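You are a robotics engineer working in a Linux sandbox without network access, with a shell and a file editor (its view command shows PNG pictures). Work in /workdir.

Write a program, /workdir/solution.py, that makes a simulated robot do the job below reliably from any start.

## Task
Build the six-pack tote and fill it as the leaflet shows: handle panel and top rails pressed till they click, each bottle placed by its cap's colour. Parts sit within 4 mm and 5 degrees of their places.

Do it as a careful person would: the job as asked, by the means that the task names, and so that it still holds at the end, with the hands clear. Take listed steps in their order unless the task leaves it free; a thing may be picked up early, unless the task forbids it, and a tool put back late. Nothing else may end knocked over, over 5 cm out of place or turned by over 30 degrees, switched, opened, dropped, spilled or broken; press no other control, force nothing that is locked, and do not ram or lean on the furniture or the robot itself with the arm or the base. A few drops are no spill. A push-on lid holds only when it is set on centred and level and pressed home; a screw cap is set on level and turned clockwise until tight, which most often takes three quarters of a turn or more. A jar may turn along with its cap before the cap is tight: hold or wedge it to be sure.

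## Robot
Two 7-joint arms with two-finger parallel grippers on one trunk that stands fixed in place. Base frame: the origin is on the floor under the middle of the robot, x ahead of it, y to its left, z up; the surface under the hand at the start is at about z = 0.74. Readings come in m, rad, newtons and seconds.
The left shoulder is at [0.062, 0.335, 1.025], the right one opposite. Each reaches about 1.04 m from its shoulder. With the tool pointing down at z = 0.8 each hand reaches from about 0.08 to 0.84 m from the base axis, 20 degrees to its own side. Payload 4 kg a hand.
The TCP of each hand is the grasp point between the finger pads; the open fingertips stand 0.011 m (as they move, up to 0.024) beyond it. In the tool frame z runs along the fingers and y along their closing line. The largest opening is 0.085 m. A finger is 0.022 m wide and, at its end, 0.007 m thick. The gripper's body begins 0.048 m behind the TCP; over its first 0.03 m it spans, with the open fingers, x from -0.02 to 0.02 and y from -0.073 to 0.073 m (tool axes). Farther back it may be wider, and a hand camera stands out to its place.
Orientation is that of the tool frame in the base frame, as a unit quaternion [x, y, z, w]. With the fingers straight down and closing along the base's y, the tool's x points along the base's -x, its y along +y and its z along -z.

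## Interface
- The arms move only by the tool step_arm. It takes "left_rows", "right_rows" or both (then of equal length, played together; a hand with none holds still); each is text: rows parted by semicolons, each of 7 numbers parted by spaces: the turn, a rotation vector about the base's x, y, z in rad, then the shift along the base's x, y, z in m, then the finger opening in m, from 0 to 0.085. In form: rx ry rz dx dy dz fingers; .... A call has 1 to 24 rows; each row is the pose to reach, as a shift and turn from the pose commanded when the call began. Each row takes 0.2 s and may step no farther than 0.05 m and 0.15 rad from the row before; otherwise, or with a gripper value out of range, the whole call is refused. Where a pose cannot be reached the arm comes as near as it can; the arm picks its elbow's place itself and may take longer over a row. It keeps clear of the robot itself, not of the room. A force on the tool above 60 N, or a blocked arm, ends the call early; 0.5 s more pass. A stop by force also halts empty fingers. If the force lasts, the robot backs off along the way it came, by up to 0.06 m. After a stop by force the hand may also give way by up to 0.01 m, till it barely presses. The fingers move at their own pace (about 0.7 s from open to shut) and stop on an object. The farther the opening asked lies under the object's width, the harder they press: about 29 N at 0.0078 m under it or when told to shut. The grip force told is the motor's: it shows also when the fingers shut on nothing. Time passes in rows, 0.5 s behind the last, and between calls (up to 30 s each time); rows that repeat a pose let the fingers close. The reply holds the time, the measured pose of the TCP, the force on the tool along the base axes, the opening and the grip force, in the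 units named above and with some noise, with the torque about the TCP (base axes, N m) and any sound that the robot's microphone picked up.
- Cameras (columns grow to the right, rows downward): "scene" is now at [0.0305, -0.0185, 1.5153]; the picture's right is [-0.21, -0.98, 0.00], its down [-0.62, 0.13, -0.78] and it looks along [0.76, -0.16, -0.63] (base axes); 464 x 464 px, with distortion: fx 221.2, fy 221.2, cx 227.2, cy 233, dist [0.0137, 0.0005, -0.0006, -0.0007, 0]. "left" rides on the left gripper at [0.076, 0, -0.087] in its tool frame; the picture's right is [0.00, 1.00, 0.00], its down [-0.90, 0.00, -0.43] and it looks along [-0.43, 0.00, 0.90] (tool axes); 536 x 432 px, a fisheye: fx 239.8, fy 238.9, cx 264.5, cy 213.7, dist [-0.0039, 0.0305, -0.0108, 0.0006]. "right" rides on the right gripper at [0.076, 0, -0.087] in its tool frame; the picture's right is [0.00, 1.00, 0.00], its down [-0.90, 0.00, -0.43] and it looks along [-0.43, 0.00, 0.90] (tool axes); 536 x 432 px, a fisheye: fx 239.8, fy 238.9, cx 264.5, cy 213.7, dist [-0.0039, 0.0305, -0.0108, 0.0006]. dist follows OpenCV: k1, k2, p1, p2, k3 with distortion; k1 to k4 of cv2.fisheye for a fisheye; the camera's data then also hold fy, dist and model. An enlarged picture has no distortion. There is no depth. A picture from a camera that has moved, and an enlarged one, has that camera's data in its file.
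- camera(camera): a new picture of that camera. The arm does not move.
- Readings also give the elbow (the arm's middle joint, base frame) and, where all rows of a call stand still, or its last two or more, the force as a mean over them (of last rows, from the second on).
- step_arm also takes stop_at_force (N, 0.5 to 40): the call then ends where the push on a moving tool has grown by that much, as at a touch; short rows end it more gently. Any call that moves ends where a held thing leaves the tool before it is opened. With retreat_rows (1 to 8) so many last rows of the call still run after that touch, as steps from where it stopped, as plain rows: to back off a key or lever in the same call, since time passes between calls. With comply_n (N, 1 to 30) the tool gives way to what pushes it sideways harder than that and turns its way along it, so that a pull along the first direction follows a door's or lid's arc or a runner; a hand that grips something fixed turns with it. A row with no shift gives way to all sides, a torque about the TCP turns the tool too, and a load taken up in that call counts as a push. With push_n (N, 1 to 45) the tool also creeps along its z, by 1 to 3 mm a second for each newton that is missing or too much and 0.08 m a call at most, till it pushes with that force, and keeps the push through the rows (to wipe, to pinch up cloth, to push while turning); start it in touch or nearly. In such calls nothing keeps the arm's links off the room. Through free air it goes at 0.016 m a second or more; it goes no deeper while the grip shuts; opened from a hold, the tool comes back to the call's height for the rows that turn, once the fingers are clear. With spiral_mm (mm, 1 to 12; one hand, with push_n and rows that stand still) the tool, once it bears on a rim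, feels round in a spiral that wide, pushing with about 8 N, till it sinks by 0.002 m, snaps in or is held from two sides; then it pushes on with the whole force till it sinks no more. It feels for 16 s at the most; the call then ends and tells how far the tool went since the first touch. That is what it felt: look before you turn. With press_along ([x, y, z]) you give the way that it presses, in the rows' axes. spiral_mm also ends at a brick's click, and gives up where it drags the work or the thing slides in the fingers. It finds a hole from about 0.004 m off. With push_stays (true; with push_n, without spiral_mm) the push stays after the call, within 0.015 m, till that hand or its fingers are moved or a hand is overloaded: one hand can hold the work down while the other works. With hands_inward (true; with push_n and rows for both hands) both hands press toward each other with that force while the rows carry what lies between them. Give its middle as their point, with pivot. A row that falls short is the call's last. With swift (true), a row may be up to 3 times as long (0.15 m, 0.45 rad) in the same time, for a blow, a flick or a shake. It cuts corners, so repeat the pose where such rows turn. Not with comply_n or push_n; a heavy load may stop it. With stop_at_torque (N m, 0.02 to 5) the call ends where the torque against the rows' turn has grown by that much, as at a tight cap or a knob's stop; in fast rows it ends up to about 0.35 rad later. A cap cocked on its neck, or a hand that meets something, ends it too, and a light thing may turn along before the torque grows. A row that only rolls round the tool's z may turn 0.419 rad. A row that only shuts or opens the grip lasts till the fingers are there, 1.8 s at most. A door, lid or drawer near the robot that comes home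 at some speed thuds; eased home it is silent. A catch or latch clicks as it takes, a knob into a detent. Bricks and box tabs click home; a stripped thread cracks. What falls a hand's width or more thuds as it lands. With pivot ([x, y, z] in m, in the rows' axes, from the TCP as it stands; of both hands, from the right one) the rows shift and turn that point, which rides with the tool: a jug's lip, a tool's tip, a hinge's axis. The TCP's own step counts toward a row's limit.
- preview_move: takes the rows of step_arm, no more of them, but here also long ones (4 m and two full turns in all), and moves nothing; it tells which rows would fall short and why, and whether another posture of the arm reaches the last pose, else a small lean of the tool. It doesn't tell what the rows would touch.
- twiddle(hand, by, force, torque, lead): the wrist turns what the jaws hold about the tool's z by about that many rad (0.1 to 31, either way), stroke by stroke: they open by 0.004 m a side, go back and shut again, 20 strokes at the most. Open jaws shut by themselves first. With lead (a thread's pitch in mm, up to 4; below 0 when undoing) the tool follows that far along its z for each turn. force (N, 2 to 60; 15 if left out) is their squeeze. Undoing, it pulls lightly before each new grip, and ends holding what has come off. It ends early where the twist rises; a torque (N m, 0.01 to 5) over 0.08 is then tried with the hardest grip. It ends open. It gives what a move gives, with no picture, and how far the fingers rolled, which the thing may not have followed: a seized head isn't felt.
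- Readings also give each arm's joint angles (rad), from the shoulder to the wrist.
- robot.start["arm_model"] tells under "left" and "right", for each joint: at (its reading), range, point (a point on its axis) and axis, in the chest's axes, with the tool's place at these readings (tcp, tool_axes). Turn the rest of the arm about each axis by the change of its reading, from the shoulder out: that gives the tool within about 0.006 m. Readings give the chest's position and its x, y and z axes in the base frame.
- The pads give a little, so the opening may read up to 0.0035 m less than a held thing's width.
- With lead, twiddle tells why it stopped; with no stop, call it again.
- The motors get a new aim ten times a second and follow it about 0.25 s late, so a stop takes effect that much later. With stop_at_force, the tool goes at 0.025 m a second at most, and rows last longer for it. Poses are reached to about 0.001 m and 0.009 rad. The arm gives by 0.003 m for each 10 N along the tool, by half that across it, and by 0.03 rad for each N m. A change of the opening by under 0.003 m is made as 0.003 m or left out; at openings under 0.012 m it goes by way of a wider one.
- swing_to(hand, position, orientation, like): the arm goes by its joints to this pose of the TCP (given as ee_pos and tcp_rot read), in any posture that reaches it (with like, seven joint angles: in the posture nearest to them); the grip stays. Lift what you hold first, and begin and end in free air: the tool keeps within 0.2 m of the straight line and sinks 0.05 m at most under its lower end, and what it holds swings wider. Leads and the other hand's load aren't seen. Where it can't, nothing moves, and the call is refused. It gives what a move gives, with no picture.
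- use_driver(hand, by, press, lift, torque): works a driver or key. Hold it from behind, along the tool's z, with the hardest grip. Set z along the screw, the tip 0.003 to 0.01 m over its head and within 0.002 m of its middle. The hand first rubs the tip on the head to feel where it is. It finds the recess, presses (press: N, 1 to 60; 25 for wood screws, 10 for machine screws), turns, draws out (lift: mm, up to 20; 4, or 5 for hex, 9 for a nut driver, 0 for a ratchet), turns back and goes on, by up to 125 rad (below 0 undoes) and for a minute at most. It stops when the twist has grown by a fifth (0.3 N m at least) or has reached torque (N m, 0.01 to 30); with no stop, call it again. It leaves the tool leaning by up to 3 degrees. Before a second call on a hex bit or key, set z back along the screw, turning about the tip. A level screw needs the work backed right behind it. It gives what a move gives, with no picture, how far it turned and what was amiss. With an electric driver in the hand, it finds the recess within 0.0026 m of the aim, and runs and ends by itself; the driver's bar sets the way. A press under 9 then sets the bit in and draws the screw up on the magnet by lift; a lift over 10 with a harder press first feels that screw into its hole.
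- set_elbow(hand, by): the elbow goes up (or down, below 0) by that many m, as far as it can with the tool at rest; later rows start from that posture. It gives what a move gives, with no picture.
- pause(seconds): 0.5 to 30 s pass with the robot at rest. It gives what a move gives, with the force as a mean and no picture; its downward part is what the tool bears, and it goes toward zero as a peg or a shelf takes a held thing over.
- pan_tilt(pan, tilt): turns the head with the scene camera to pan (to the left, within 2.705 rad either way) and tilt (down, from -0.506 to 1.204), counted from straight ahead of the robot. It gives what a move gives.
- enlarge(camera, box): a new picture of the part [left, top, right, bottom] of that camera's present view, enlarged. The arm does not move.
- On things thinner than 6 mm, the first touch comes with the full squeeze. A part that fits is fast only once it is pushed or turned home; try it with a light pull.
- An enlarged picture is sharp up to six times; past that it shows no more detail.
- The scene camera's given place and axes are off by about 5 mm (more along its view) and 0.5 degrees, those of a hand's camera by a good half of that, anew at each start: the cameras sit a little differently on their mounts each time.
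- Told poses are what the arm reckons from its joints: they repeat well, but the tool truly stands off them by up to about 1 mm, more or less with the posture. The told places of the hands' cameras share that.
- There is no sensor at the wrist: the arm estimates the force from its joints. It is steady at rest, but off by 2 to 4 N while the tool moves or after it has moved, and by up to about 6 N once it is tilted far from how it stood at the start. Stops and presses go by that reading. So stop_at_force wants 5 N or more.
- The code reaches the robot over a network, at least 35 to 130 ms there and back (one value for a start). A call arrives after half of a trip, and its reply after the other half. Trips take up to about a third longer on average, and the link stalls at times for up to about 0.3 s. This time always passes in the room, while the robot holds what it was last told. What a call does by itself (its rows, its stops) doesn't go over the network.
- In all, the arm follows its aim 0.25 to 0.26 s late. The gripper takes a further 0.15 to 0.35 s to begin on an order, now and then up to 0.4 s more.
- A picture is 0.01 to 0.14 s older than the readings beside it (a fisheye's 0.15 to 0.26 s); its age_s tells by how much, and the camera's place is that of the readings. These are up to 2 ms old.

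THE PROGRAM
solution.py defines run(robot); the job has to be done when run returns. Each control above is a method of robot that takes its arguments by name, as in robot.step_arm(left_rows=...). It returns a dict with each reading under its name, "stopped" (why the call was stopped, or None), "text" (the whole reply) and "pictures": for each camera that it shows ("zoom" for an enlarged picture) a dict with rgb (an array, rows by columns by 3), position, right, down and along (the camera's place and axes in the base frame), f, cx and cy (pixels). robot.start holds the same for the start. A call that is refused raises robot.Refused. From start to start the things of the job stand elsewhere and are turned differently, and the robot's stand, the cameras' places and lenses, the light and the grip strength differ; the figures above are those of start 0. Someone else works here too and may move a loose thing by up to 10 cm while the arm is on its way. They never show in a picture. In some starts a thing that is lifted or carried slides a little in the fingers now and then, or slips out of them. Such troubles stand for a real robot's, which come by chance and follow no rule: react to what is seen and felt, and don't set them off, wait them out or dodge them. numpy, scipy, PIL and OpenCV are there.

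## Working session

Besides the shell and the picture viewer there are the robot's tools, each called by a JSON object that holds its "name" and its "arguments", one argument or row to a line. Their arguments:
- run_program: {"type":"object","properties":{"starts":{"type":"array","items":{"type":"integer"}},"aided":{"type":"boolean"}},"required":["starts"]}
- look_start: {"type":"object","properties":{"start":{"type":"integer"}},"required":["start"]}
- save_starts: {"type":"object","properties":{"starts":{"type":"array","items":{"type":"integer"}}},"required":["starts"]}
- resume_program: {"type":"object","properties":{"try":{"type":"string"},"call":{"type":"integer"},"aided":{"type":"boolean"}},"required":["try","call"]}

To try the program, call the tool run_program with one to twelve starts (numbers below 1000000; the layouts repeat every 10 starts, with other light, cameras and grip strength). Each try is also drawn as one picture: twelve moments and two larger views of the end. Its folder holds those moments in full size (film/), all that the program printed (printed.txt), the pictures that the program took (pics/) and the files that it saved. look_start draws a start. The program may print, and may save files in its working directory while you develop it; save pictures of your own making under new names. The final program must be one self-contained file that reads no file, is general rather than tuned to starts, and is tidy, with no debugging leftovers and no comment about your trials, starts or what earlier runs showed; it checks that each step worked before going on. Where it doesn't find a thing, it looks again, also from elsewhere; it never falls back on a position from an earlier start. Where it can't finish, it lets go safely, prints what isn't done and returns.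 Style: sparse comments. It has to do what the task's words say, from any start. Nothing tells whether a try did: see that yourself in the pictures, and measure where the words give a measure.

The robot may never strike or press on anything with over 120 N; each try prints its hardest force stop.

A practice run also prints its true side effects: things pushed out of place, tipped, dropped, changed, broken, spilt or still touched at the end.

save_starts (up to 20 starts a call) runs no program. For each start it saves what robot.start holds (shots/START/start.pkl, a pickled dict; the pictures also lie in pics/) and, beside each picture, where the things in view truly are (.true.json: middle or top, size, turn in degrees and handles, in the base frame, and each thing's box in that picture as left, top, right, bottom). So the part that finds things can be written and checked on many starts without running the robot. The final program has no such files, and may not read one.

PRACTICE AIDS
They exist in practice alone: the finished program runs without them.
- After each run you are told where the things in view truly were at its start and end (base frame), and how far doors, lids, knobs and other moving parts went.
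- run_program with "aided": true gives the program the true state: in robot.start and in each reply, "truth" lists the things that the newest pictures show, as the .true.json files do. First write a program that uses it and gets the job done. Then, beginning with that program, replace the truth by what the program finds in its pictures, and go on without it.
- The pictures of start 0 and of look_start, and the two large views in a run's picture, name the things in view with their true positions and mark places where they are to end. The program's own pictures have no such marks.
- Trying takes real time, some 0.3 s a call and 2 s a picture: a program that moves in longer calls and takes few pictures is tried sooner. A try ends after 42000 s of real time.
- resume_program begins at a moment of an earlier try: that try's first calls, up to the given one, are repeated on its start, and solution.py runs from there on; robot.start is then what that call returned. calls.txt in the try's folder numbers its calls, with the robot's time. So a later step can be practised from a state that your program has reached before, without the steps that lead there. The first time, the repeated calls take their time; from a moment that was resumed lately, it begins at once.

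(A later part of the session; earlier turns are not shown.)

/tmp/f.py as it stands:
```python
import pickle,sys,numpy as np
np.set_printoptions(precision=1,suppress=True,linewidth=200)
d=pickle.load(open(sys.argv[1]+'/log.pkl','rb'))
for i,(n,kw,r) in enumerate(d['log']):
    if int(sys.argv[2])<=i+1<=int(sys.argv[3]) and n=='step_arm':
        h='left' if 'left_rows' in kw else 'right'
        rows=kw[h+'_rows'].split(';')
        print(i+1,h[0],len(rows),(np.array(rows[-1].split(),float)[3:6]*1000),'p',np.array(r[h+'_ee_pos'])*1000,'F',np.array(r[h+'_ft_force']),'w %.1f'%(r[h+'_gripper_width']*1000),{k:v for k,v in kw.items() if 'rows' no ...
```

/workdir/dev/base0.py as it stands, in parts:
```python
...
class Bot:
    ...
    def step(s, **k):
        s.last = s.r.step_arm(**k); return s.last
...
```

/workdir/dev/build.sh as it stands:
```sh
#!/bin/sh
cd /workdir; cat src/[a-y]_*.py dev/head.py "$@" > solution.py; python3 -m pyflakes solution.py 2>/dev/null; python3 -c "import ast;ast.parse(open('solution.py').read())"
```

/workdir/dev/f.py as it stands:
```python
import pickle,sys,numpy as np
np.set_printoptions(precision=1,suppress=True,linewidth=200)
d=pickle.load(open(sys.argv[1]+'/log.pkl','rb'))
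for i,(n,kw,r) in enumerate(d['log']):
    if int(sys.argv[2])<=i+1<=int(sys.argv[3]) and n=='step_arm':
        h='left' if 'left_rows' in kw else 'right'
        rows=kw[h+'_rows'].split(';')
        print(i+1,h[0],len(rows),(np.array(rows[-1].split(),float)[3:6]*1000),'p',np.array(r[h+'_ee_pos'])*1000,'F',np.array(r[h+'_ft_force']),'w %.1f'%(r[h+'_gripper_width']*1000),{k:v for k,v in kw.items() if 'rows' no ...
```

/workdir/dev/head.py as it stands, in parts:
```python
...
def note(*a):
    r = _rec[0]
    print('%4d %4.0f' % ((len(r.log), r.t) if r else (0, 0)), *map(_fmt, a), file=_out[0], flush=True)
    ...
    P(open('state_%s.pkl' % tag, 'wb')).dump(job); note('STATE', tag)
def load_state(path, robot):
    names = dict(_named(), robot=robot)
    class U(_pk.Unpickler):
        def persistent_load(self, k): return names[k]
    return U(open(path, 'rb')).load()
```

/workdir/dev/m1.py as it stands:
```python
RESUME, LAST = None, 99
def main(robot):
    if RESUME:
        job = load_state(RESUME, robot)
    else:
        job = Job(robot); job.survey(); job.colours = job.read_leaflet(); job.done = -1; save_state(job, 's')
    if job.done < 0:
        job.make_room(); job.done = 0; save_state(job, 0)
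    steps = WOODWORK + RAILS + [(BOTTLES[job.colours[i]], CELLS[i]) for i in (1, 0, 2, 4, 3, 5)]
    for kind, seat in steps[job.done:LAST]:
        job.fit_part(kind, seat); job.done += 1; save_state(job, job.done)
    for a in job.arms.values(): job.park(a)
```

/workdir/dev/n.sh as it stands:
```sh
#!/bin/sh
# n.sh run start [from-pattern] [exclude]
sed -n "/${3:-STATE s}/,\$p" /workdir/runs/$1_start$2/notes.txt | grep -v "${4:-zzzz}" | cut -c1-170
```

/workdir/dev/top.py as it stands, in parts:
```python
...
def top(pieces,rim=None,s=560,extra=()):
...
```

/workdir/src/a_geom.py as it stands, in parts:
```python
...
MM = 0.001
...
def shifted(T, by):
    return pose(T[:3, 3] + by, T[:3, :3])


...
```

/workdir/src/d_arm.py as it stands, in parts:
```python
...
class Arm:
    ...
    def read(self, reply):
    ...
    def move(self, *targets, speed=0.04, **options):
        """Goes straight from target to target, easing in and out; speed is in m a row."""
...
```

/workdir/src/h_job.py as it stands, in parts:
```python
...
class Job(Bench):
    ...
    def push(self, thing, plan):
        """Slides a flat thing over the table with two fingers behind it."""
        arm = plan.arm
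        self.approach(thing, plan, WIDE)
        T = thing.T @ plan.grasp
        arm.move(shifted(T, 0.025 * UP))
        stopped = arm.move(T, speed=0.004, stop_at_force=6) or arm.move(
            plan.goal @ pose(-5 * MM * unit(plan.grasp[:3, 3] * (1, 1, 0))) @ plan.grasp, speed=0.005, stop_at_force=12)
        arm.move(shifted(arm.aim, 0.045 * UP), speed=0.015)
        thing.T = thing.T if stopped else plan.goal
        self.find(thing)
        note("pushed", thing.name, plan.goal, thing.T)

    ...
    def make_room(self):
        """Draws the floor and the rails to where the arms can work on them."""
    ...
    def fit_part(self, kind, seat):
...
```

{"name": "run_program", "arguments": {
  "starts": [1,7]
}}

```text
start 1: the program ran to its end; ended at 99 s after 66 calls; force stops 0; side effects: none; picture: runs/014_start1/film.png
truly, at the start (base frame, m): tote floor middle [0.719, -0.164, 0.748], turned -85.0 degrees; end panel middle [0.69, 0.112, 0.806], turned -78.0 degrees; cross divider middle [0.705, 0.038, 0.787], turned 12.0 degrees; end panel middle [0.682, 0.149, 0.806], turned -78.0 degrees; cross divider middle [0.697, 0.075, 0.787], turned 12.0 degrees; plain slat middle [0.622, -0.354, 0.762], turned 20.0 degrees; plain slat middle [0.634, -0.386, 0.762], turned 20.0 degrees; name slat middle [0.646, -0.418, 0.762], turned 20.0 degrees; name slat middle [0.657, -0.45, 0.762], turned 20.0 degrees; plain slat middle [0.669, -0.482, 0.762], turned 20.0 degrees; plain slat middle [0.681, -0.514, 0.762], turned 20.0 degrees; yellow-capped bottle middle [0.569, 0.32, 0.853], turned -101.0 degrees; red-capped bottle middle [0.689, 0.312, 0.853], turned -66.0 degrees; blue-capped bottle middle [0.895, 0.358, 0.853], turned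 170.0 degrees; yellow-capped bottle middle [0.664, -0.604, 0.853], turned 84.0 degrees; red-capped bottle middle [0.862, -0.667, 0.853], turned 110.0 degrees
truly, at the end (base frame, m): tote floor middle [0.719, -0.164, 0.748], turned -85.0 degrees; end panel middle [0.69, 0.112, 0.806], turned -78.0 degrees; cross divider middle [0.705, 0.038, 0.787], turned 12.0 degrees; end panel middle [0.682, 0.149, 0.806], turned -78.0 degrees; cross divider middle [0.697, 0.075, 0.787], turned 12.0 degrees; plain slat middle [0.622, -0.354, 0.762], turned 20.0 degrees; plain slat middle [0.634, -0.386, 0.762], turned 20.0 degrees; name slat middle [0.646, -0.418, 0.762], turned 20.0 degrees; name slat middle [0.657, -0.45, 0.762], turned 20.0 degrees; plain slat middle [0.669, -0.482, 0.762], turned 20.0 degrees; plain slat middle [0.681, -0.514, 0.762], turned 20.0 degrees; yellow-capped bottle middle [0.569, 0.32, 0.853], turned -101.0 degrees; red-capped bottle middle [0.689, 0.312, 0.853], turned -66.0 degrees; blue-capped bottle middle [0.895, 0.358, 0.853], turned 170.0 degrees; yellow-capped bottle middle [0.664, -0.604, 0.853], turned 84.0 degrees; red-capped bottle middle [0.862, -0.667, 0.853], turned 110.0 degrees
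Trouble('the top rail was not where it had been')

start 7: the program ran to its end; ended at 200 s after 122 calls; force stops 0; side effects: none; picture: runs/014_start7/film.png
truly, at the start (base frame, m): tote floor middle [0.747, -0.148, 0.748], turned -95.0 degrees; end panel middle [0.674, 0.111, 0.806], turned -75.0 degrees; cross divider middle [0.693, 0.037, 0.787], turned 15.0 degrees; end panel middle [0.664, 0.148, 0.806], turned -75.0 degrees; cross divider middle [0.683, 0.074, 0.787], turned 15.0 degrees; plain slat middle [0.794, -0.349, 0.762], turned -21.0 degrees; plain slat middle [0.782, -0.381, 0.762], turned -21.0 degrees; name slat middle [0.77, -0.413, 0.762], turned -21.0 degrees; name slat middle [0.758, -0.445, 0.762], turned -21.0 degrees; plain slat middle [0.746, -0.477, 0.762], turned -21.0 degrees; plain slat middle [0.733, -0.508, 0.762], turned -21.0 degrees; yellow-capped bottle middle [0.614, 0.316, 0.853], turned 98.0 degrees; red-capped bottle middle [0.7, 0.289, 0.853], turned -102.0 degrees; blue-capped bottle middle [0.909, 0.249, 0.853], turned -120.0 degrees; yellow-capped bottle middle [0.708, -0.612, 0.853], turned -80.0 degrees; red-capped bottle middle [0.938, -0.55, 0.853], turned -44.0 degrees
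truly, at the end (base frame, m): tote floor middle [0.674, -0.145, 0.748], turned -95.0 degrees; end panel middle [0.674, 0.111, 0.806], turned -75.0 degrees; cross divider middle [0.693, 0.037, 0.787], turned 15.0 degrees; end panel middle [0.664, 0.148, 0.806], turned -75.0 degrees; cross divider middle [0.683, 0.074, 0.787], turned 15.0 degrees; plain slat middle [0.794, -0.349, 0.762], turned -21.0 degrees; plain slat middle [0.782, -0.381, 0.762], turned -21.0 degrees; name slat middle [0.77, -0.413, 0.762], turned -21.0 degrees; name slat middle [0.758, -0.445, 0.762], turned -21.0 degrees; plain slat middle [0.746, -0.477, 0.762], turned -21.0 degrees; plain slat middle [0.733, -0.508, 0.762], turned -21.0 degrees; yellow-capped bottle middle [0.614, 0.316, 0.853], turned 98.0 degrees; red-capped bottle middle [0.7, 0.289, 0.853], turned -102.0 degrees; blue-capped bottle middle [0.909, 0.249, 0.853], turned -120.0 degrees; yellow-capped bottle middle [0.708, -0.612, 0.853], turned -80.0 degrees; red-capped bottle middle [0.938, -0.55, 0.853], turned -44.0 degrees
Trouble('the floor does not slide')
```

```bash
cd /workdir; dev/n.sh 014 1; dev/n.sh 014 7; python3 dev/f.py runs/014_start7 72 122
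```

```text
  58   79 STATE s
  58   79 work place [623.8 -148.2 756.0|0.00 0.00 4.79]
  62   93 approach top rail 0.01 0.01 [0. 0. 0. 0. 0. 0.]
  66   98 located top rail 0.70 [529.3 -23.0 739.9|0.01 -0.01 -89.01]
  66   98 TROUBLE the top rail was not where it had been
  58   85 STATE s
  58   85 work place [618.9 -148.5 755.8|0.00 0.00 -4.99]
  62   98 approach top rail 0.75 0.75 [-1.09  0.52 -0.08 -0.   -0.01 -0.08]
  65  102 took 17.80 41.50 [-0.33  0.09  0.32  0.01 -0.16 -0.13]
  82  132 approach floor 1.00 1.00 [-0.08 -0.16  0.04 -0.   -0.    0.01]
  85  137 STOP in row 9 (right hand): the force on the tool changed by as much as 
  90  144 located floor 1.00 [722.7 -147.9 755.9|-0.02 -0.04 -4.58]
  90  144 pushed floor [618.9 -148.5 755.8|0.00 0.00 -4.99] [722.7 -147.9 755.9|-0.02 -0.04 -4.58]
  90  144 work place [618.7 -147.9 755.9|0.00 0.00 -4.58]
  94  150 approach floor 1.00 1.00 [ 0.05 -0.41  0.05 -0.    0.   -0.  ]
  97  156 STOP in row 7 (right hand): the force on the tool changed by as much as 
 100  162 located floor 1.00 [707.9 -147.4 755.8|-0.02 -0.04 -4.58]
 100  162 pushed floor [618.7 -147.9 755.9|0.00 0.00 -4.58] [707.9 -147.4 755.8|-0.02 -0.04 -4.58]
 100  162 work place [619.9 -147.4 755.8|0.00 0.00 -4.58]
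 104  168 approach floor 1.00 1.00 [-0.1  -0.12 -0.03 -0.    0.01 -0.02]
 107  174 STOP in row 7 (right hand): the force on the tool changed by as much as 
 110  182 located floor 1.00 [692.0 -146.8 755.7|-0.03 -0.04 -4.61]
 110  182 pushed floor [619.9 -147.4 755.8|0.00 0.00 -4.58] [692.0 -146.8 755.7|-0.03 -0.04 -4.61]
 110  182 work place [620.0 -146.8 755.7|0.00 0.00 -4.61]
 114  188 approach floor 1.00 1.00 [ 0.03 -0.32  0.03 -0.    0.   -0.02]
 117  194 STOP in row 7 (right hand): the force on the tool changed by as much as 
 122  200 located floor 1.00 [673.4 -145.6 755.8|-0.04 -0.03 -4.73]
 122  200 pushed floor [620.0 -146.8 755.7|0.00 0.00 -4.61] [673.4 -145.6 755.8|-0.04 -0.03 -4.73]
 122  200 TROUBLE the floor does not slide
73 r 10 [ -0.3   0.4 -25.5] p [ 571.3 -398.   765.1] F [-1.7  0.5 -0.4] w 17.8 {'stop_at_force': 6} 
74 r 2 [0. 0. 0.] p [ 571.2 -397.9  764.2] F [-0.5  0.6  1.1] w 26.9 {} 
75 r 6 [ 0.  0. 45.] p [ 572.  -398.1  809.7] F [0.6 0.1 0. ] w 26.9 {} 
77 r 2 [0. 0. 0.] p [ 572.  -398.2  809.4] F [0.7 0.  0.1] w 85.1 {} 
78 r 7 [ 57.7 120.   -3.9] p [ 630.2 -277.4  805.8] F [0.4 0.5 1.2] w 85.1 {} 
79 r 8 [217.7 120.   -3.9] p [ 847.3 -158.6  801.2] F [-0.6  0.5  0.3] w 85.1 {} 
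80 r 1 [0. 0. 0.] p [ 847.  -158.6  801.5] F [ 0.5 -1.1 -1.1] w 85.1 {} 
83 r 1 [ -0.1  -0.1 -20. ] p [ 847.7 -157.8  784.7] F [1. 1. 2.] w 85.1 {} 
84 r 8 [  0.   0. -25.] p [ 847.2 -157.7  756.3] F [1.3 0.1 0.5] w 85.1 {'stop_at_force': 6} 
85 r 14 [-66.4   0.3  -0. ] p [ 818.8 -159.   764.2] F [-1.6 -0.2  0.9] w 85.1 {'stop_at_force': 12} stopped in row 9 (ri
86 r 4 [ 0.  0. 45.] p [ 818.8 -158.8  809. ] F [ 1.4 -1.5 -0.3] w 85.1 {} 
87 r 19 [-418.8 -441.   340.8] p [ 400.9 -599.9 1149.3] F [-1.7 -0.6 -1.8] w 85.1 {} 
91 r 2 [0. 0. 0.] p [ 400.8 -599.9 1149.4] F [-1.7 -0.4 -1.8] w 85.1 {} 
92 r 19 [ 422.7  444.1 -347.9] p [ 823.5 -156.3  803. ] F [0.  0.3 0.4] w 85.1 {} 
95 r 1 [  0.   -0.4 -19.9] p [ 822.7 -156.1  781.1] F [-0.5 -0.6  0.4] w 85.1 {} 
96 r 8 [  0.   0. -25.] p [ 823.2 -156.3  756.4] F [-0.1 -0.2  0.9] w 85.1 {'stop_at_force': 6} 
97 r 12 [-57.    0.4  -0.1] p [ 803.9 -156.6  761.2] F [-0.6  0.1  1.3] w 85.1 {'stop_at_force': 12} stopped in row 7 (ri
98 r 4 [ 0.  0. 45.] p [ 803.4 -157.   806.2] F [ 1.5 -0.6 -0.2] w 85.1 {} 
99 r 19 [-403.9 -443.4  343.8] p [ 399.6 -600.3 1150.7] F [-1.3  1.3  0.5] w 85.1 {} 
101 r 2 [0. 0. 0.] p [ 399.9 -600.1 1150.4] F [-1.7  1.2  0.5] w 85.1 {} 
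102 r 19 [ 407.8  444.6 -348. ] p [ 808.8 -156.5  802.8] F [-1.5 -0.2 -0.2] w 85.1 {} 
105 r 1 [ -0.1  -0.1 -20. ] p [ 808.7 -155.5  784.7] F [1.  0.9 2.2] w 85.1 {} 
106 r 8 [  0.   0. -25.] p [ 808.3 -155.4  756.8] F [-2.2 -0.1  1.2] w 85.1 {'stop_at_force': 6} 
107 r 20 [-92.9   0.6  -0. ] p [ 788.9 -156.3  764.2] F [0.  0.  0.9] w 85.1 {'stop_at_force': 12} stopped in row 7 (ri
108 r 4 [ 0.  0. 45.] p [ 788.6 -156.4  807.9] F [-0.4  1.   1.2] w 85.1 {} 
109 r 19 [-388.9 -443.7  340.8] p [ 400.7 -599.7 1148.9] F [-0.4 -0.9 -0.7] w 85.1 {} 
111 r 2 [0. 0. 0.] p [ 400.7 -599.7 1148.8] F [-0.3 -0.8 -0.4] w 85.1 {} 
112 r 19 [ 392.   445.2 -348.1] p [ 792.1 -155.7  800.9] F [-1.4  0.9  2. ] w 85.1 {} 
115 r 1 [  0.   -0.3 -20. ] p [ 791.5 -155.2  780.4] F [ 0.1 -0.1 -0.4] w 85.1 {} 
116 r 8 [  0.   0. -25.] p [ 791.8 -155.2  755.3] F [ 1.2 -0.8  1.1] w 85.1 {'stop_at_force': 6} 
117 r 17 [-77.    0.8  -0.1] p [ 770.6 -154.5  760.1] F [-0.3  1.4  1.6] w 85.1 {'stop_at_force': 12} stopped in row 7 (ri
118 r 4 [ 0.  0. 45.] p [ 771.2 -154.9  806.2] F [-1.4 -0.5 -0.5] w 85.1 {} 
119 r 18 [-370.6 -445.5  344.9] p [ 400.  -600.3 1149.9] F [-0.2  0.3  1.8] w 85.1 {} 
```

```bash
cd /workdir; cat > /tmp/x.py <<'E'
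def main(robot):
    a = Arm(robot, "right")
    for i in range(8):
        a.opening = 0.085
        a.move(shifted(a.aim, (-0.012, 0, 0)), speed=0.004)
        note(a.T, a.force, a.width / MM)
E
grep -n '"arm_model"\|robot.start\[' src/*.py | head; dev/build.sh /tmp/x.py; sed -n 82,86p runs/014_start7/calls.txt
```

```text
src/d_arm.py:20:        model, chest = robot.start["arm_model"][name], np.array(robot.start["chest position"])
src/e_eyes.py:6:        self.lens = {name: View(picture, name) for name, picture in robot.start["pictures"].items()}
82 131.8 s enlarge
83 132.6 s step_arm
84 134.7 s step_arm
85 137.1 s step_arm
86 138.4 s step_arm
```

```bash
cd /workdir; cat > /tmp/x.py <<'E'
def main(robot):
    job = load_state('/workdir/runs/014_start7/state_s.pkl', robot)
    a = job.arms['right']; a.read(robot.start); a.aim = a.T
    for i in range(8):
        a.move(shifted(a.aim, (-0.012, 0, 0)), speed=0.004)
        note(a.T, a.force, a.width / MM)
E
dev/build.sh /tmp/x.py
```

```text
(no output)
```

{"name": "resume_program", "arguments": {
  "try": "014_start7",
  "call": 84
}}

```text
start 7: the program ran to its end; ended at 146 s after 8 calls; force stops 0; side effects: tote floor is still touched; picture: runs/015_start7/film.png
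truly, at the start (base frame, m): tote floor middle [0.747, -0.148, 0.748], turned -95.0 degrees; end panel middle [0.674, 0.111, 0.806], turned -75.0 degrees; cross divider middle [0.693, 0.037, 0.787], turned 15.0 degrees; end panel middle [0.664, 0.148, 0.806], turned -75.0 degrees; cross divider middle [0.683, 0.074, 0.787], turned 15.0 degrees; plain slat middle [0.794, -0.349, 0.762], turned -21.0 degrees; plain slat middle [0.782, -0.381, 0.762], turned -21.0 degrees; name slat middle [0.77, -0.413, 0.762], turned -21.0 degrees; name slat middle [0.758, -0.445, 0.762], turned -21.0 degrees; plain slat middle [0.746, -0.477, 0.762], turned -21.0 degrees; plain slat middle [0.733, -0.508, 0.762], turned -21.0 degrees; yellow-capped bottle middle [0.614, 0.316, 0.853], turned 98.0 degrees; red-capped bottle middle [0.7, 0.289, 0.853], turned -102.0 degrees; blue-capped bottle middle [0.909, 0.249, 0.853], turned -120.0 degrees; yellow-capped bottle middle [0.708, -0.612, 0.853], turned -80.0 degrees; red-capped bottle middle [0.938, -0.55, 0.853], turned -44.0 degrees
truly, at the end (base frame, m): tote floor middle [0.661, -0.143, 0.748], turned -95.0 degrees; end panel middle [0.674, 0.111, 0.806], turned -75.0 degrees; cross divider middle [0.693, 0.037, 0.787], turned 15.0 degrees; end panel middle [0.664, 0.148, 0.806], turned -75.0 degrees; cross divider middle [0.683, 0.074, 0.787], turned 15.0 degrees; plain slat middle [0.794, -0.349, 0.762], turned -21.0 degrees; plain slat middle [0.782, -0.381, 0.762], turned -21.0 degrees; name slat middle [0.77, -0.413, 0.762], turned -21.0 degrees; name slat middle [0.758, -0.445, 0.762], turned -21.0 degrees; plain slat middle [0.746, -0.477, 0.762], turned -21.0 degrees; plain slat middle [0.733, -0.508, 0.762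], turned -21.0 degrees; yellow-capped bottle middle [0.614, 0.316, 0.853], turned 98.0 degrees; red-capped bottle middle [0.7, 0.289, 0.853], turned -102.0 degrees; blue-capped bottle middle [0.909, 0.249, 0.853], turned -120.0 degrees; yellow-capped bottle middle [0.708, -0.612, 0.853], turned -80.0 degrees; blue-capped bottle middle [0.579, -0.66, 0.853], turned -19.0 degrees
```

```bash
cd /workdir; cat runs/015_start7/notes.txt
```

```text
   1  136 [836.2 -158.3 758.9|-179.85 -20.05 -4.80] [ 3.1 -0.4  3. ] 85.10
   2  137 [825.4 -158.8 760.1|-179.82 -20.16 -4.92] [ 3.  -0.4  3.9] 85.10
   3  139 [813.2 -158.7 760.3|-179.84 -20.16 -4.80] [ 3.9 -0.4  4.9] 85.10
   4  140 [801.7 -158.6 760.1|-179.82 -20.16 -4.92] [ 3.  -0.4  3.8] 85.10
   5  142 [790.0 -158.8 760.6|-179.84 -20.16 -4.80] [ 4.9 -1.6  4.5] 85.10
   6  143 [778.1 -158.4 760.9|179.94 -20.30 -4.88] [4.3 1.  2.8] 85.10
   7  144 [765.5 -158.7 759.9|179.94 -20.17 -4.88] [1.9 0.5 4.3] 85.10
   8  146 [754.3 -158.8 760.1|179.94 -20.17 -4.88] [ 2.8 -1.   2.7] 85.10
```

```bash
cd /workdir; python3 - <<'E'
p='src/h_job.py'; s=open(p).read()
s=s.replace("speed=0.005, stop_at_force=12)","speed=0.005, stop_at_force=25)")
s+='''
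    def persist(self, step, *details):
        """Tries a step again, with a fresh look round, for as long as that makes sense."""
        for attempt in range(6):
            try:
                return step(*details)
            except Trouble as trouble:
                note("AGAIN", trouble)
                if attempt == 5 or any(arm.load for arm in self.arms.values()):
                    raise
'''
open(p,'w').write(s)
p='dev/m1.py'; s=open(p).read()
s=s.replace("job.make_room()","job.persist(job.make_room)").replace("job.fit_part(kind, seat)","job.persist(job.fit_part, kind, seat)")
open(p,'w').write(s)
E
dev/build.sh dev/m1.py
```

```text
(no output)
```

{"name": "run_program", "arguments": {
  "starts": [1,7]
}}

```text
start 1: the program ran to its end; ended at 649 s after 432 calls; force stops 0; side effects: tote slat is still touched; picture: runs/016_start1/film.png
truly, at the start (base frame, m): tote floor middle [0.719, -0.164, 0.748], turned -85.0 degrees; end panel middle [0.69, 0.112, 0.806], turned -78.0 degrees; cross divider middle [0.705, 0.038, 0.787], turned 12.0 degrees; end panel middle [0.682, 0.149, 0.806], turned -78.0 degrees; cross divider middle [0.697, 0.075, 0.787], turned 12.0 degrees; plain slat middle [0.622, -0.354, 0.762], turned 20.0 degrees; plain slat middle [0.634, -0.386, 0.762], turned 20.0 degrees; name slat middle [0.646, -0.418, 0.762], turned 20.0 degrees; name slat middle [0.657, -0.45, 0.762], turned 20.0 degrees; plain slat middle [0.669, -0.482, 0.762], turned 20.0 degrees; plain slat middle [0.681, -0.514, 0.762], turned 20.0 degrees; yellow-capped bottle middle [0.569, 0.32, 0.853], turned -101.0 degrees; red-capped bottle middle [0.689, 0.312, 0.853], turned -66.0 degrees; blue-capped bottle middle [0.895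, 0.358, 0.853], turned 170.0 degrees; yellow-capped bottle middle [0.664, -0.604, 0.853], turned 84.0 degrees; red-capped bottle middle [0.862, -0.667, 0.853], turned 110.0 degrees
truly, at the end (base frame, m): tote floor middle [0.627, -0.148, 0.748], turned -84.0 degrees; end panel middle [0.616, -0.04, 0.804], turned 96.0 degrees; cross divider middle [0.623, -0.114, 0.785], turned 6.0 degrees; end panel middle [0.638, -0.256, 0.804], turned -84.0 degrees; cross divider middle [0.631, -0.183, 0.785], turned 6.0 degrees; plain slat middle [0.697, -0.14, 0.772], turned 96.0 degrees; plain slat middle [0.558, -0.153, 0.883], turned 96.0 degrees; name slat middle [0.645, -0.417, 0.762], turned 20.0 degrees; name slat middle [0.657, -0.449, 0.762], turned 20.0 degrees; plain slat middle [0.669, -0.481, 0.762], turned 20.0 degrees; plain slat middle [0.68, -0.513, 0.762], turned 20.0 degrees; yellow-capped bottle middle [0.569, 0.32, 0.853], turned -101.0 degrees; red-capped bottle middle [0.689, 0.312, 0.853], turned -66.0 degrees; blue-capped bottle middle [0.895, 0.358, 0.853], turned 170.0 degrees; yellow-capped bottle middle [0.664, -0.604, 0.853], turned 84.0 degrees; red-capped bottle middle [0.862, -0.667, 0.853], turned 110.0 degrees
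Trouble('the plain slat does not go in')

start 7: the program ran to its end; ended at 616 s after 430 calls; force stops 0; side effects: tote slat is still touched; picture: runs/016_start7/film.png
truly, at the start (base frame, m): tote floor middle [0.747, -0.148, 0.748], turned -95.0 degrees; end panel middle [0.674, 0.111, 0.806], turned -75.0 degrees; cross divider middle [0.693, 0.037, 0.787], turned 15.0 degrees; end panel middle [0.664, 0.148, 0.806], turned -75.0 degrees; cross divider middle [0.683, 0.074, 0.787], turned 15.0 degrees; plain slat middle [0.794, -0.349, 0.762], turned -21.0 degrees; plain slat middle [0.782, -0.381, 0.762], turned -21.0 degrees; name slat middle [0.77, -0.413, 0.762], turned -21.0 degrees; name slat middle [0.758, -0.445, 0.762], turned -21.0 degrees; plain slat middle [0.746, -0.477, 0.762], turned -21.0 degrees; plain slat middle [0.733, -0.508, 0.762], turned -21.0 degrees; yellow-capped bottle middle [0.614, 0.316, 0.853], turned 98.0 degrees; red-capped bottle middle [0.7, 0.289, 0.853], turned -102.0 degrees; blue-capped bottle middle [0.909, 0.249, 0.853], turned -120.0 degrees; yellow-capped bottle middle [0.708, -0.612, 0.853], turned -80.0 degrees; red-capped bottle middle [0.938, -0.55, 0.853], turned -44.0 degrees
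truly, at the end (base frame, m): tote floor middle [0.621, -0.138, 0.748], turned -95.0 degrees; end panel middle [0.63, -0.031, 0.804], turned 85.0 degrees; cross divider middle [0.617, -0.173, 0.785], turned -5.0 degrees; end panel middle [0.611, -0.246, 0.804], turned -95.0 degrees; cross divider middle [0.623, -0.104, 0.785], turned -5.0 degrees; plain slat middle [0.794, -0.35, 0.762], turned -21.0 degrees; plain slat middle [0.782, -0.382, 0.762], turned -21.0 degrees; name slat middle [0.77, -0.414, 0.762], turned -21.0 degrees; name slat middle [0.757, -0.445, 0.762], turned -21.0 degrees; plain slat middle [0.745, -0.477, 0.762], turned -21.0 degrees; plain slat middle [0.692, -0.147, 0.883], turned 83.0 degrees; yellow-capped bottle middle [0.614, 0.316, 0.853], turned 98.0 degrees; red-capped bottle middle [0.7, 0.289, 0.853], turned -102.0 degrees; blue-capped bottle middle [0.909, 0.249, 0.853], turned -120.0 degrees; yellow-capped bottle middle [0.708, -0.612, 0.853], turned -80.0 degrees; red-capped bottle middle [0.938, -0.55, 0.853], turned -44.0 degrees
Trouble('the plain slat does not go in')
```

```bash
cd /workdir; dev/n.sh 016 1 "STATE s" "arrive\|STOP\|located" | awk '/PLAN plain/{n++} n<2' | cut -c1-150
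```

```text
  58   83 STATE s
  58   83 work place [623.7 -148.3 756.3|0.00 0.00 4.79]
  62   98 approach top rail 0.70 0.70 [ 0.2  -1.68  0.    0.    0.   -0.05]
  65  103 took 18.00 29.60 [-0.4  -0.89 -0.18  0.08  0.24 -0.32]
  75  119 approach floor 1.00 1.00 [-1.54  0.   -0.09  0.02  0.02  0.06]
  86  140 pushed floor [623.7 -148.3 756.3|0.00 0.00 4.79] [628.3 -165.4 756.1|0.02 -0.02 5.41]
  86  140 work place [628.3 -149.4 756.1|0.00 0.00 5.41]
  91  147 approach floor 1.00 1.00 [ 0.45  0.74 -0.04  0.01 -0.01  0.04]
  97  158 pushed floor [628.3 -149.4 756.1|0.00 0.00 5.41] [626.1 -148.5 756.1|0.00 -0.01 5.92]
  97  158 work place [626.1 -148.5 756.1|0.00 -0.01 5.92]
 101  165 approach top rail 0.82 0.82 [ 0.18  2.35 -0.04  0.03 -0.01  0.05]
 109  179 pushed top rail [782.9 -145.2 740.3|0.00 0.00 67.49] [786.7 -142.5 740.2|0.02 0.00 67.95]
 113  188 approach top rail 0.74 0.74 [-0.31  0.65 -0.13  0.02  0.01 -0.16]
 116  193 took 18.00 29.70 [ 0.54 -0.52 -0.16 -0.31  0.17 -0.31]
 122  202 STATE 0
 122  202 PLAN end panel left -0.01 [690.6 112.1 846.4|180.00 -0.04 11.47] [614.9 -41.1 844.1|180.00 0.01 -174.08]
 128  216 approach end panel 0.89 0.87 [-0.34 -0.3  -0.32 -0.02 -0.09 -0.07]
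 131  221 took 12.10 30.10 [ 0.9  -0.25 -0.06  0.12 -0.    0.04]
 136  235 watch 30.95 [469.8 -9.9 832.2|180.00 -50.00 -20.00]
 140  241 sight 1.00 374 0.77 161 [-0.87  0.43 -0.04 -0.    0.01 -0.02] [ 0.51  0.29 -1.83  0.77  0.77 -0.06]
 147  248 sight 1.00 607 0.77 270 [-0.09 -0.23 -0.03 -0.02  0.01 -0.03] [-0.37 -0.11  0.38 -0.05  0.06 -0.02]
 150  254 down None [ 0.09  0.7  -0.61  0.31  0.04  0.28] [-1.3  0.   0.8]
 153  254 sight 0.98 404 0.76 134 [ 0.01 -0.05 -0.03 -0.    0.    0.14] [-0.23 -0.01  0.83  0.03 -0.02 -0.12]
 153  254 seat 0.87 0.34
 158  258 sight 0.99 390 0.83 174 [-0.2   0.04  0.01 -0.    0.   -0.03] [-0.46 -0.42 -2.07 -0.02  0.18 -0.21]
 158  258 PLACED end panel [-0.98  0.31 -1.82  0.31  0.21 -0.15]
 158  258 STATE 1
 158  258 PLAN end panel left 1.00 [600.1 132.2 855.6|-179.94 -40.07 11.43] [552.7 -264.6 853.5|179.97 -39.99 6.00]
 168  279 approach end panel 0.90 0.87 [-0.76  0.32 -0.11 -0.11 -0.01  0.  ]
 171  284 took 12.10 29.80 [ 0.74  0.15 -0.1   0.12  0.26  0.04]
 175  293 watch 30.92 [680.2 -335.4 855.9|180.00 -35.00 80.00]
 179  298 sight 0.91 650 0.79 351 [ 1.17  0.46 -0.15 -0.01 -0.02 -0.05] [ 0.06 -0.94 -0.87  0.48  0.22  0.08]
 186  306 sight 0.93 733 0.76 494 [-0.03 -1.03  0.03 -0.   -0.01 -0.03] [ 0.13 -0.62 -0.67  0.06 -0.1  -0.03]
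 189  311 down None [ 0.49  1.24 -0.42  0.06 -0.11  0.18] [ 0.8 -0.2 -0.3]
 192  311 sight 0.90 815 0.79 308 [-0.15  0.44 -0.12 -0.03 -0.03  0.02] [ 0.01 -0.09  0.13 -0.31  0.14 -0.05]
 192  311 seat 0.82 -0.30
 197  315 sight 0.91 637 0.86 245 [ 0.13 -0.03 -0.11 -0.01 -0.01 -0.02] [-0.26 -0.02 -1.32  0.78 -0.12  0.13]
 197  315 PLACED end panel [ 0.02  0.11 -1.64  0.56 -0.05  0.26]
 197  315 STATE 2
 197  315 PLAN divider left -0.57 [706.7 76.7 828.4|-179.95 -30.09 11.44] [639.5 -182.2 826.0|179.92 -30.07 5.95]
 204  326 approach divider 0.94 0.94 [-0.46 -0.14 -0.1  -0.01  0.02  0.14]
 207  331 took 5.90 29.00 [ 0.34 -0.    0.34  0.03  0.35 -0.05]
 211  339 watch 6.12 [610.0 -324.8 874.9|180.00 -50.00 100.00]
 215  347 sight 0.86 892 0.91 136 [-0.35  0.39 -0.15  0.   -0.04 -0.03] [ 0.72 -0.66 -0.44  0.64  0.08  0.38]
 220  351 sight 0.84 895 0.94 244 [ 0.13 -0.43  0.06  0.   -0.02 -0.03] [-0.06 -0.63  0.15 -0.15 -0.17  0.02]
 225  360 down None [-0.29 -0.01  0.13 -0.12  0.01  0.01] [-0.7 -0.4  2.4]
 228  360 sight 0.92 856 0.93 101 [-0.08 -0.51 -0.27  0.07 -0.04  0.05] [-0.42 -0.37  1.22 -0.05 -0.23 -0.11]
 228  360 seat 0.81 1.84
 233  363 sight 0.91 915 0.94 175 [ 0.19 -0.33 -0.23  0.05 -0.04 -0.  ] [-0.01 -0.32 -0.61  0.32  0.1   0.07]
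 233  363 PLACED divider [-0.58  0.1   1.27  0.03 -0.05 -0.07]
 233  363 STATE 3
 233  363 PLAN divider right -0.70 [694.5 35.3 819.9|-179.94 -14.06 11.57] [612.3 -115.7 817.0|-179.95 -14.20 5.88]
 242  381 approach divider 0.93 0.97 [ 0.31  0.15  0.86  0.13 -0.02  0.09]
 245  386 took 5.90 28.90 [ 0.17  0.49 -0.28 -0.26  0.23 -0.06]
 249  394 watch 33.88 [480.0 -157.0 786.9|180.00 -78.00 20.00]
 255  403 sight 0.90 1619 0.92 142 [-0.81  0.31  0.03  0.   -0.01 -0.04] [-0.48  0.07 -1.11 -0.23 -0.63  0.35]
 259  405 sight 0.92 1728 0.98 206 [-0.04 -0.2   0.03 -0.02 -0.    0.01] [ 0.27  0.08 -0.33 -0.07  0.28  0.03]
 261  409 down None [ 0.34  0.29  0.52  0.05 -0.18  0.07] [1.  0.9 2.8]
 264  409 sight 0.90 1640 0.96 116 [-0.03  0.06  0.01 -0.   -0.02 -0.03] [-0.1  -0.06  0.31  0.1  -0.08  0.04]
 264  409 seat 0.60 1.13
 269  413 sight 0.90 1619 0.97 178 [ 0.13  0.19 -0.    0.   -0.01  0.04] [ 0.21  0.04 -0.16 -0.08 -0.01 -0.14]
 269  413 PLACED divider [ 0.45  0.15  0.68  0.06 -0.24 -0.03]
 269  413 STATE 4
 269  413 PLAN handle panel left -0.55 [674.0 186.2 963.6|-179.88 -40.07 11.60] [624.9 -149.2 959.6|180.00 -40.00 -84.13]
 277  428 approach handle panel 0.93 0.93 [ 0.48 -0.18 -0.14  0.04 -0.02 -0.01]
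 280  433 took 8.10 30.30 [ 1.07  0.1   0.05 -0.06  0.13 -0.15]
 285  445 watch 30.33 [653.9 -330.7 936.7|180.00 -50.00 100.00]
 289  451 sight 0.92 978 0.90 350 [ 1.43  0.01 -0.06  0.01 -0.01 -0.01] [ 0.84 -0.35 -0.68  0.42  0.34 -0.  ]
 289  451   end 0.90 187 [-0.04 -0.06 -0.38  0.06  0.01 -0.05]
 289  451   end 0.86 257 [ 0.04 -0.23 -0.56  0.05 -0.05  0.02]
 296  459 sight 0.91 1299 0.90 439 [-0.09  0.52 -0.2  -0.01  0.01  0.08] [-0.12 -0.18 -0.17 -0.16 -0.15 -0.06]
 296  459   end 0.91 258 [-0.1  -0.09 -0.64 -0.07 -0.01 -0.08]
 296  459   end 0.86 413 [-0.03 -0.3  -0.9   0.04  0.03  0.08]
 302  474 thread None [-0.59 -0.56 -5.81 -0.04  0.52 -0.2 ]
 305  474 sight 0.92 956 0.85 351 [-0.48 -0.06 -0.02  0.01 -0.   -0.05] [ 0.17  0.07 -0.45 -0.03 -0.08  0.04]
 305  474   end 0.89 188 [-0.04 -0.03 -0.43  0.02 -0.01 -0.06]
 305  474   end 0.85 258 [-0.14 -0.44 -0.69  0.02 -0.09 -0.03]
 307  481 down None [ 0.15  1.22  1.86  0.25 -0.08 -0.07] [-1.4 -1.1  5. ]
 310  481 sight 0.91 1049 0.86 249 [ 0.07  0.03 -0.08  0.02  0.01  0.09] [ 0.22  0.01  0.18 -0.04  0.08 -0.03]
 310  481   end 0.89 212 [-0.07 -0.12 -0.39 -0.01 -0.01 -0.13]
 310  481   end 0.86 336 [-0.43 -0.44 -0.89 -0.05 -0.    0.03]
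 310  481 seat 1.33 2.15
 315  486 sight 0.92 1029 0.88 346 [ 0.16 -0.15 -0.02  0.02  0.01  0.02] [ 0.07  0.14 -0.    0.04  0.02 -0.02]
 315  486 PLACED handle panel [ 0.29  0.5   2.13  0.04 -0.05 -0.31]
 322  505 touch stopped [0.66 0.37 0.21] [0.6 0.7 0.4]
 323  505 press [0.66 0.37 0.11] [0.2 0.6 2.6] []
 324  506 press [0.76 0.37 0.11] [-0.1  0.5  4. ] []
 325  507 press [0.76 0.37 0.11] [-0.4  0.4  5.4] []
 326  508 press [0.86 0.37 0.01] [-0.8  0.1  7.9] []
 327  509 press [0.56 0.47 0.01] [ 0.2 -0.2  9.4] []
 328  510 press [ 1.06  0.67 -0.19] [-1.1  0.  12.3] []
 329  510 TEXT heard: snap
 329  510 press [ 0.26  0.17 -0.89] [-1.4 -0.5 12.2] ['heard: snap']
 330  511 press [ 0.36  0.17 -0.89] [-2.2  0.  15. ] ['heard: snap']
 331  512 press [ 0.36  0.17 -0.89] [-2.5  0.  16.3] ['heard: snap']
 332  513 press [ 0.36  0.17 -0.89] [-3.  -0.2 19.1] ['heard: snap']
 333  514 press [ 0.36  0.17 -0.89] [-3.2 -0.2 20.4] ['heard: snap']
 334  514 press [ 0.46  0.17 -0.89] [-3.8 -0.5 23.1] ['heard: snap']
 335  515 press [ 0.46  0.17 -0.89] [-4.1 -0.6 24.5] ['heard: snap']
 336  516 press [ 0.46  0.17 -0.89] [-4.7 -0.8 27.2] ['heard: snap']
 339  518 sight 0.92 850 0.85 319 [ 0.73  0.44 -0.05  0.    0.01  0.01] [-0.79 -0.18 -0.5   0.05  0.07  0.15]
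 339  518 PRESSED handle panel [-0.06 -0.41  1.68  0.11  0.01 -0.17]
 339  518 STATE 5
 339  518 PLAN plain slat right 1.36 [623.2 -354.4 784.2|-180.00 -6.95 20.02] [697.1 -141.0 794.1|180.00 -7.00 95.88]
 345  527 approach plain slat 0.94 0.99 [ 1.25 -0.49 -0.39  0.74 -0.    0.02]
 348  532 took 5.90 28.50 [-0.73 -0.39  0.49  0.13  0.29  0.36]
 352  541 watch 21.20 [613.6 56.3 925.6|180.00 -65.00 -60.00]
 357  548 sight 0.87 1437 0.95 154 [-1.33 -0.56  0.15  0.01  0.05 -0.04] [ 0.22  0.41  0.42  0.47  0.36 -0.12]
 357  548   end 0.81 332 [-0.16 -0.08 -0.9   0.04  0.01 -0.12]
 357  548   end 0.89 245 [-0.57 -0.33 -0.48 -0.26 -0.09 -0.02]
 364  557 sight 0.90 1790 0.88 191 [ 0.17  0.14  0.12 -0.02  0.03  0.05] [-0.17 -0.28 -0.44  0.42 -0.07  0.21]
 364  557   end 0.81 408 [-0.29 -0.09 -1.22  0.09  0.03 -0.14]
 364  557   end 0.92 320 [-0.31 -0.31 -0.81 -0.27 -0.1  -0.01]
 367  567 thread None [-0.65  0.58 -4.1  -0.18 -0.18  0.05]
 370  567 sight 0.89 1419 0.93 140 [-0.12  0.    0.14  0.01  0.01 -0.  ] [ 0.37  0.   -0.21  0.25  0.04 -0.  ]
 370  567   end 0.82 345 [-0.26 -0.15 -1.08  0.07  0.01 -0.08]
 370  567   end 0.86 226 [-0.45 -0.14 -0.42 -0.29 -0.15  0.  ]
 372  574 down None [-0.03  0.93 -0.29  0.33 -0.21  0.12] [4.  1.2 2. ]
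 375  574 sight 0.88 1264 1.00 45 [-0.2   0.31  0.28 -0.02  0.01 -0.03] [-0.   -0.12  0.45 -0.02 -0.11 -0.  ]
 375  574   end 0.84 280 [-0.03 -0.25 -0.79  0.47  0.09  0.19]
 375  574   end 0.88 220 [-0.9  -0.06 -0.5  -0.29 -0.15  0.06]
 375  574 seat 2.00 0.81
 380  578 sight 0.86 1384 1.00 61 [-0.32 -0.09  0.2   0.01  0.03 -0.09] [ 0.   -1.11  0.11  0.23 -0.    0.06]
 380  578 PLACED plain slat [ 0.04  0.12 -0.    0.45 -0.47  0.02]
 380  578 STATE 6
```

```bash
cd /workdir; dev/n.sh 016 1 "STATE 6" "STOP\|located" | cut -c1-150; dev/n.sh 016 7 "STATE 4" "STOP\|located\|arrive\|  end\| press" | cut -c1-150
```

```text
 380  578 STATE 6
 380  578 PLAN plain slat right 1.20 [633.4 -386.2 782.7|179.98 0.02 20.09] [554.2 -155.4 793.5|180.00 0.00 95.62]
 387  592 approach plain slat 0.94 1.00 [ 0.02 -0.   -0.1   0.74  0.01 -0.14]
 390  598 took 5.90 28.90 [-0.62 -0.58  0.31  0.08 -0.11  0.02]
 395  610 watch 27.61 [442.1 -93.6 903.5|180.00 -65.00 0.00]
 400  619 sight 0.72 814 0.95 226 [-0.32  0.19  0.53  0.04  0.07 -0.02] [ 0.8  -0.24 -0.18  0.9   0.11  0.35]
 400  619   end 0.76 253 [ 0.56 -0.58 -0.22  0.11  0.09  0.16]
 400  619   end 0.55 115 [-0.59 -0.02 -0.01 -0.02 -0.08 -0.06]
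 401  623 arrive 0.67 [ 0.16 -0.23 -0.36 -0.11 -0.    0.25]
 402  624 arrive 0.61 [-0.13  0.16  0.25 -0.03 -0.09  0.24]
 403  626 arrive 0.69 [-0.11  0.25  0.35 -0.04 -0.1  -0.24]
 404  628 arrive 0.51 [-0.26 -0.03 -0.04 -0.04 -0.1  -0.24]
 407  628 sight 0.41 517 0.98 254 [-0.11  0.04 -0.05 -0.    0.   -0.01] [-0.13  0.07  0.77  0.33 -0.11 -0.29]
 407  628   end 0.69 118 [-0.03 -0.26 -0.04  0.2  -0.01  0.12]
 407  628   end 0.33 30 [-0.04  0.11 -0.02 -0.13 -0.   -0.01]
 408  630 arrive 0.44 [ 0.18 -0.42  0.23  0.25  0.51  0.01]
 409  632 arrive 0.68 [-0.16 -0.41  0.06  0.29 -0.23 -0.14]
 410  633 arrive 1.59 [-0.43  1.64  3.67  0.81  0.23  0.01]
 411  635 arrive 2.83 [ 0.4  -2.33 -4.25 -1.   -0.32  0.3 ]
 413  642 thread None [-1.2  -0.33 -4.61 -0.12  0.19 -0.18]
 416  642 sight 0.21 73 0.98 207 [-1.35  0.08 -0.01  0.   -0.   -0.77] [-0.61  0.21 -0.05  0.08  0.04  0.1 ]
 420  645 sight 0.21 75 0.99 226 [ 0.38 -0.09  0.01  0.    0.   -0.11] [-0.53  0.12 -0.08  0.14  0.13  0.16]
 424  646 sight 0.21 67 0.98 234 [-0.3  -0.   -0.01 -0.   -0.    0.36] [-0.87 -0.16 -0.12  0.16  0.16  0.24]
 428  647 sight 0.21 67 0.98 226 [ 0.07  0.03  0.   -0.    0.    0.12] [-0.67  0.39  0.12  0.18  0.15  0.15]
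 432  649 sight 0.22 66 0.98 227 [ 0.35 -0.27  0.    0.   -0.    0.39] [-0.43  0.12 -0.    0.16  0.18  0.18]
 432  649 AGAIN the plain slat does not go in
 432  649 TROUBLE the plain slat does not go in
 295  438 STATE 4
 295  438 PLAN handle panel left -0.51 [655.2 183.9 953.5|179.97 -50.09 14.64] [622.5 -140.3 949.2|-180.00 -50.00 -95.15]
 302  449 approach handle panel 0.96 0.95 [-0.43  0.13 -0.07 -0.03 -0.02  0.07]
 305  454 took 8.00 41.90 [-0.13  0.02 -0.08 -0.08  0.14  0.21]
 311  467 watch 35.19 [538.6 -286.0 933.6|180.00 -50.00 40.00]
 316  478 sight 0.88 983 0.87 385 [ 0.39  0.16  0.05 -0.   -0.   -0.03] [ 0.86 -0.4  -1.74  0.34  0.1  -0.01]
 322  484 sight 0.91 1323 0.89 488 [-0.07 -0.38 -0.02  0.01  0.02 -0.02] [-0.2   0.21  0.89 -0.    0.03 -0.11]
 328  498 thread None [-0.52  0.18 -5.29 -0.03 -0.45  0.  ]
 331  498 sight 0.89 932 0.84 373 [-0.09  0.35  0.04 -0.01 -0.01  0.02] [-0.02  0.32 -0.2   0.09  0.02  0.06]
 333  505 down None [-0.04  0.8   2.34  0.21  0.11  0.04] [-2.5  1.1  6.5]
 336  505 sight 0.88 1007 0.84 257 [ 0.09  0.02  0.01 -0.03  0.01 -0.01] [ 0.19  0.17 -0.05  0.11  0.02  0.04]
 336  505 seat 1.35 2.50
 341  509 sight 0.90 980 0.86 322 [ 0.19  0.03  0.03 -0.01  0.01  0.04] [ 0.06  0.29  0.01  0.02 -0.08 -0.04]
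 341  509 PLACED handle panel [ 0.42  0.5   2.22  0.05 -0.07  0.01]
 349  527 touch stopped [-0.54  0.28  0.52] [-1.   0.4  2.3]
 353  530 TEXT heard: snap
 366  540 sight 0.86 873 0.85 330 [ 0.11  0.16 -0.11 -0.01  0.01 -0.06] [-0.57 -0.46 -1.01 -0.03  0.01 -0.07]
 366  540 PRESSED handle panel [ 0.01 -0.07  1.32  0.04 -0.05  0.  ]
 366  540 STATE 5
 366  540 PLAN plain slat right 1.28 [735.2 -508.6 785.2|179.94 -6.98 -20.82] [693.6 -146.2 793.9|180.00 -7.00 84.86]
 372  549 approach plain slat 0.95 0.98 [-2.19 -0.77 -0.7  -0.12  0.06 -0.09]
 375  555 took 5.90 40.10 [ 0.17 -0.4  -0.18  0.03 -0.14  0.1 ]
 382  568 watch 26.78 [554.8 -82.3 968.0|180.00 -50.00 0.00]
 386  574 sight 0.80 662 0.91 106 [-0.37  0.39  0.25 -0.01  0.06 -0.02] [ 0.06 -0.72 -5.07 -0.26 -0.2  -0.19]
 393  581 sight 0.84 921 0.95 124 [ 0.15 -0.25  0.29  0.    0.07  0.12] [-0.13 -0.14  0.07 -0.24 -0.03  0.13]
 399  596 thread None [ 0.63 -0.55 -5.37 -0.32  0.13  0.15]
 402  596 sight 0.83 492 0.97 87 [ 0.19  0.61  0.34 -0.    0.02 -0.12] [ 0.04  0.05 -0.38 -0.05 -0.37  0.1 ]
 404  603 down None [-0.57 -1.03  3.11 -0.05  0.64  0.41] [ 1.8 -1.4  4.5]
 407  603 sight 0.63 325 0.97 32 [ 1.72  1.42  0.27 -0.    0.01 -0.16] [-0.    0.01 -1.77  0.    0.99 -0.11]
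 407  603 seat 3.12 3.51
 411  607 sight 0.39 137 0.84 68 [ 2.52  1.61  0.05 -0.    0.01  0.3 ] [ 0.55 -0.08  0.16 -0.02 -2.14  0.04]
 415  608 sight 0.43 139 0.94 77 [ 2.53  2.36  0.03 -0.    0.    0.16] [-1.75 -0.14  3.33 -0.06 -4.37 -0.02]
 416  611 TEXT right hand out of reach, approached as far as the arm can: row 10 (row 10: joint 1 at its end (1 is at the shoulder); short by 0.004 m 
 417  612 TEXT right hand out of reach, approached as far as the arm can: row 3 (row 3: joint 1 at its end (1 is at the shoulder); short by 0.004 m an
 418  613 TEXT right hand out of reach, approached as far as the arm can: row 2 (row 2: joint 1 at its end (1 is at the shoulder); short by 0.004 m an
 419  614 TEXT right hand out of reach, approached as far as the arm can: row 2 (row 2: joint 1 at its end (1 is at the shoulder); short by 0.003 m an
 422  614 sight 0.07 4 0.92 83 [-0.01 -0.   -0.   -0.   -0.    0.  ] [ 0.08 -0.21  1.21 -0.09  1.07  0.01]
 426  615 sight 0.10 6 0.89 71 [-0.16 -0.   -0.   -0.   -0.    0.04] [-0.09 -0.19  2.62 -0.15  0.97  0.08]
 430  616 sight 0.10 6 0.71 73 [-0.14 -0.   -0.   -0.   -0.    0.04] [-0.26 -0.24  0.7  -0.06 -0.14 -0.01]
 430  616 AGAIN the plain slat does not go in
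 430  616 TROUBLE the plain slat does not go in
```

```bash
cd /workdir; cat > /tmp/d.py <<'E'
exec(open('/workdir/dev/top.py').read())
for k in (3,4,5,6):
    j=load_state(f'runs/016_start1/state_{k}.pkl',None); R=j.floor.T[:3,:3]; print(k,np.abs(R@R.T-np.eye(3)).max())
E
sed -i 's/def load_state(path, robot):/def load_state(path, robot):/' dev/head.py; python3 /tmp/d.py 2>&1 | tail -5
```

```text
3 8.878171531279122e-10
4 7.191265438688532e-08
5 5.242522772774816e-05
6 0.012658455773078559
```

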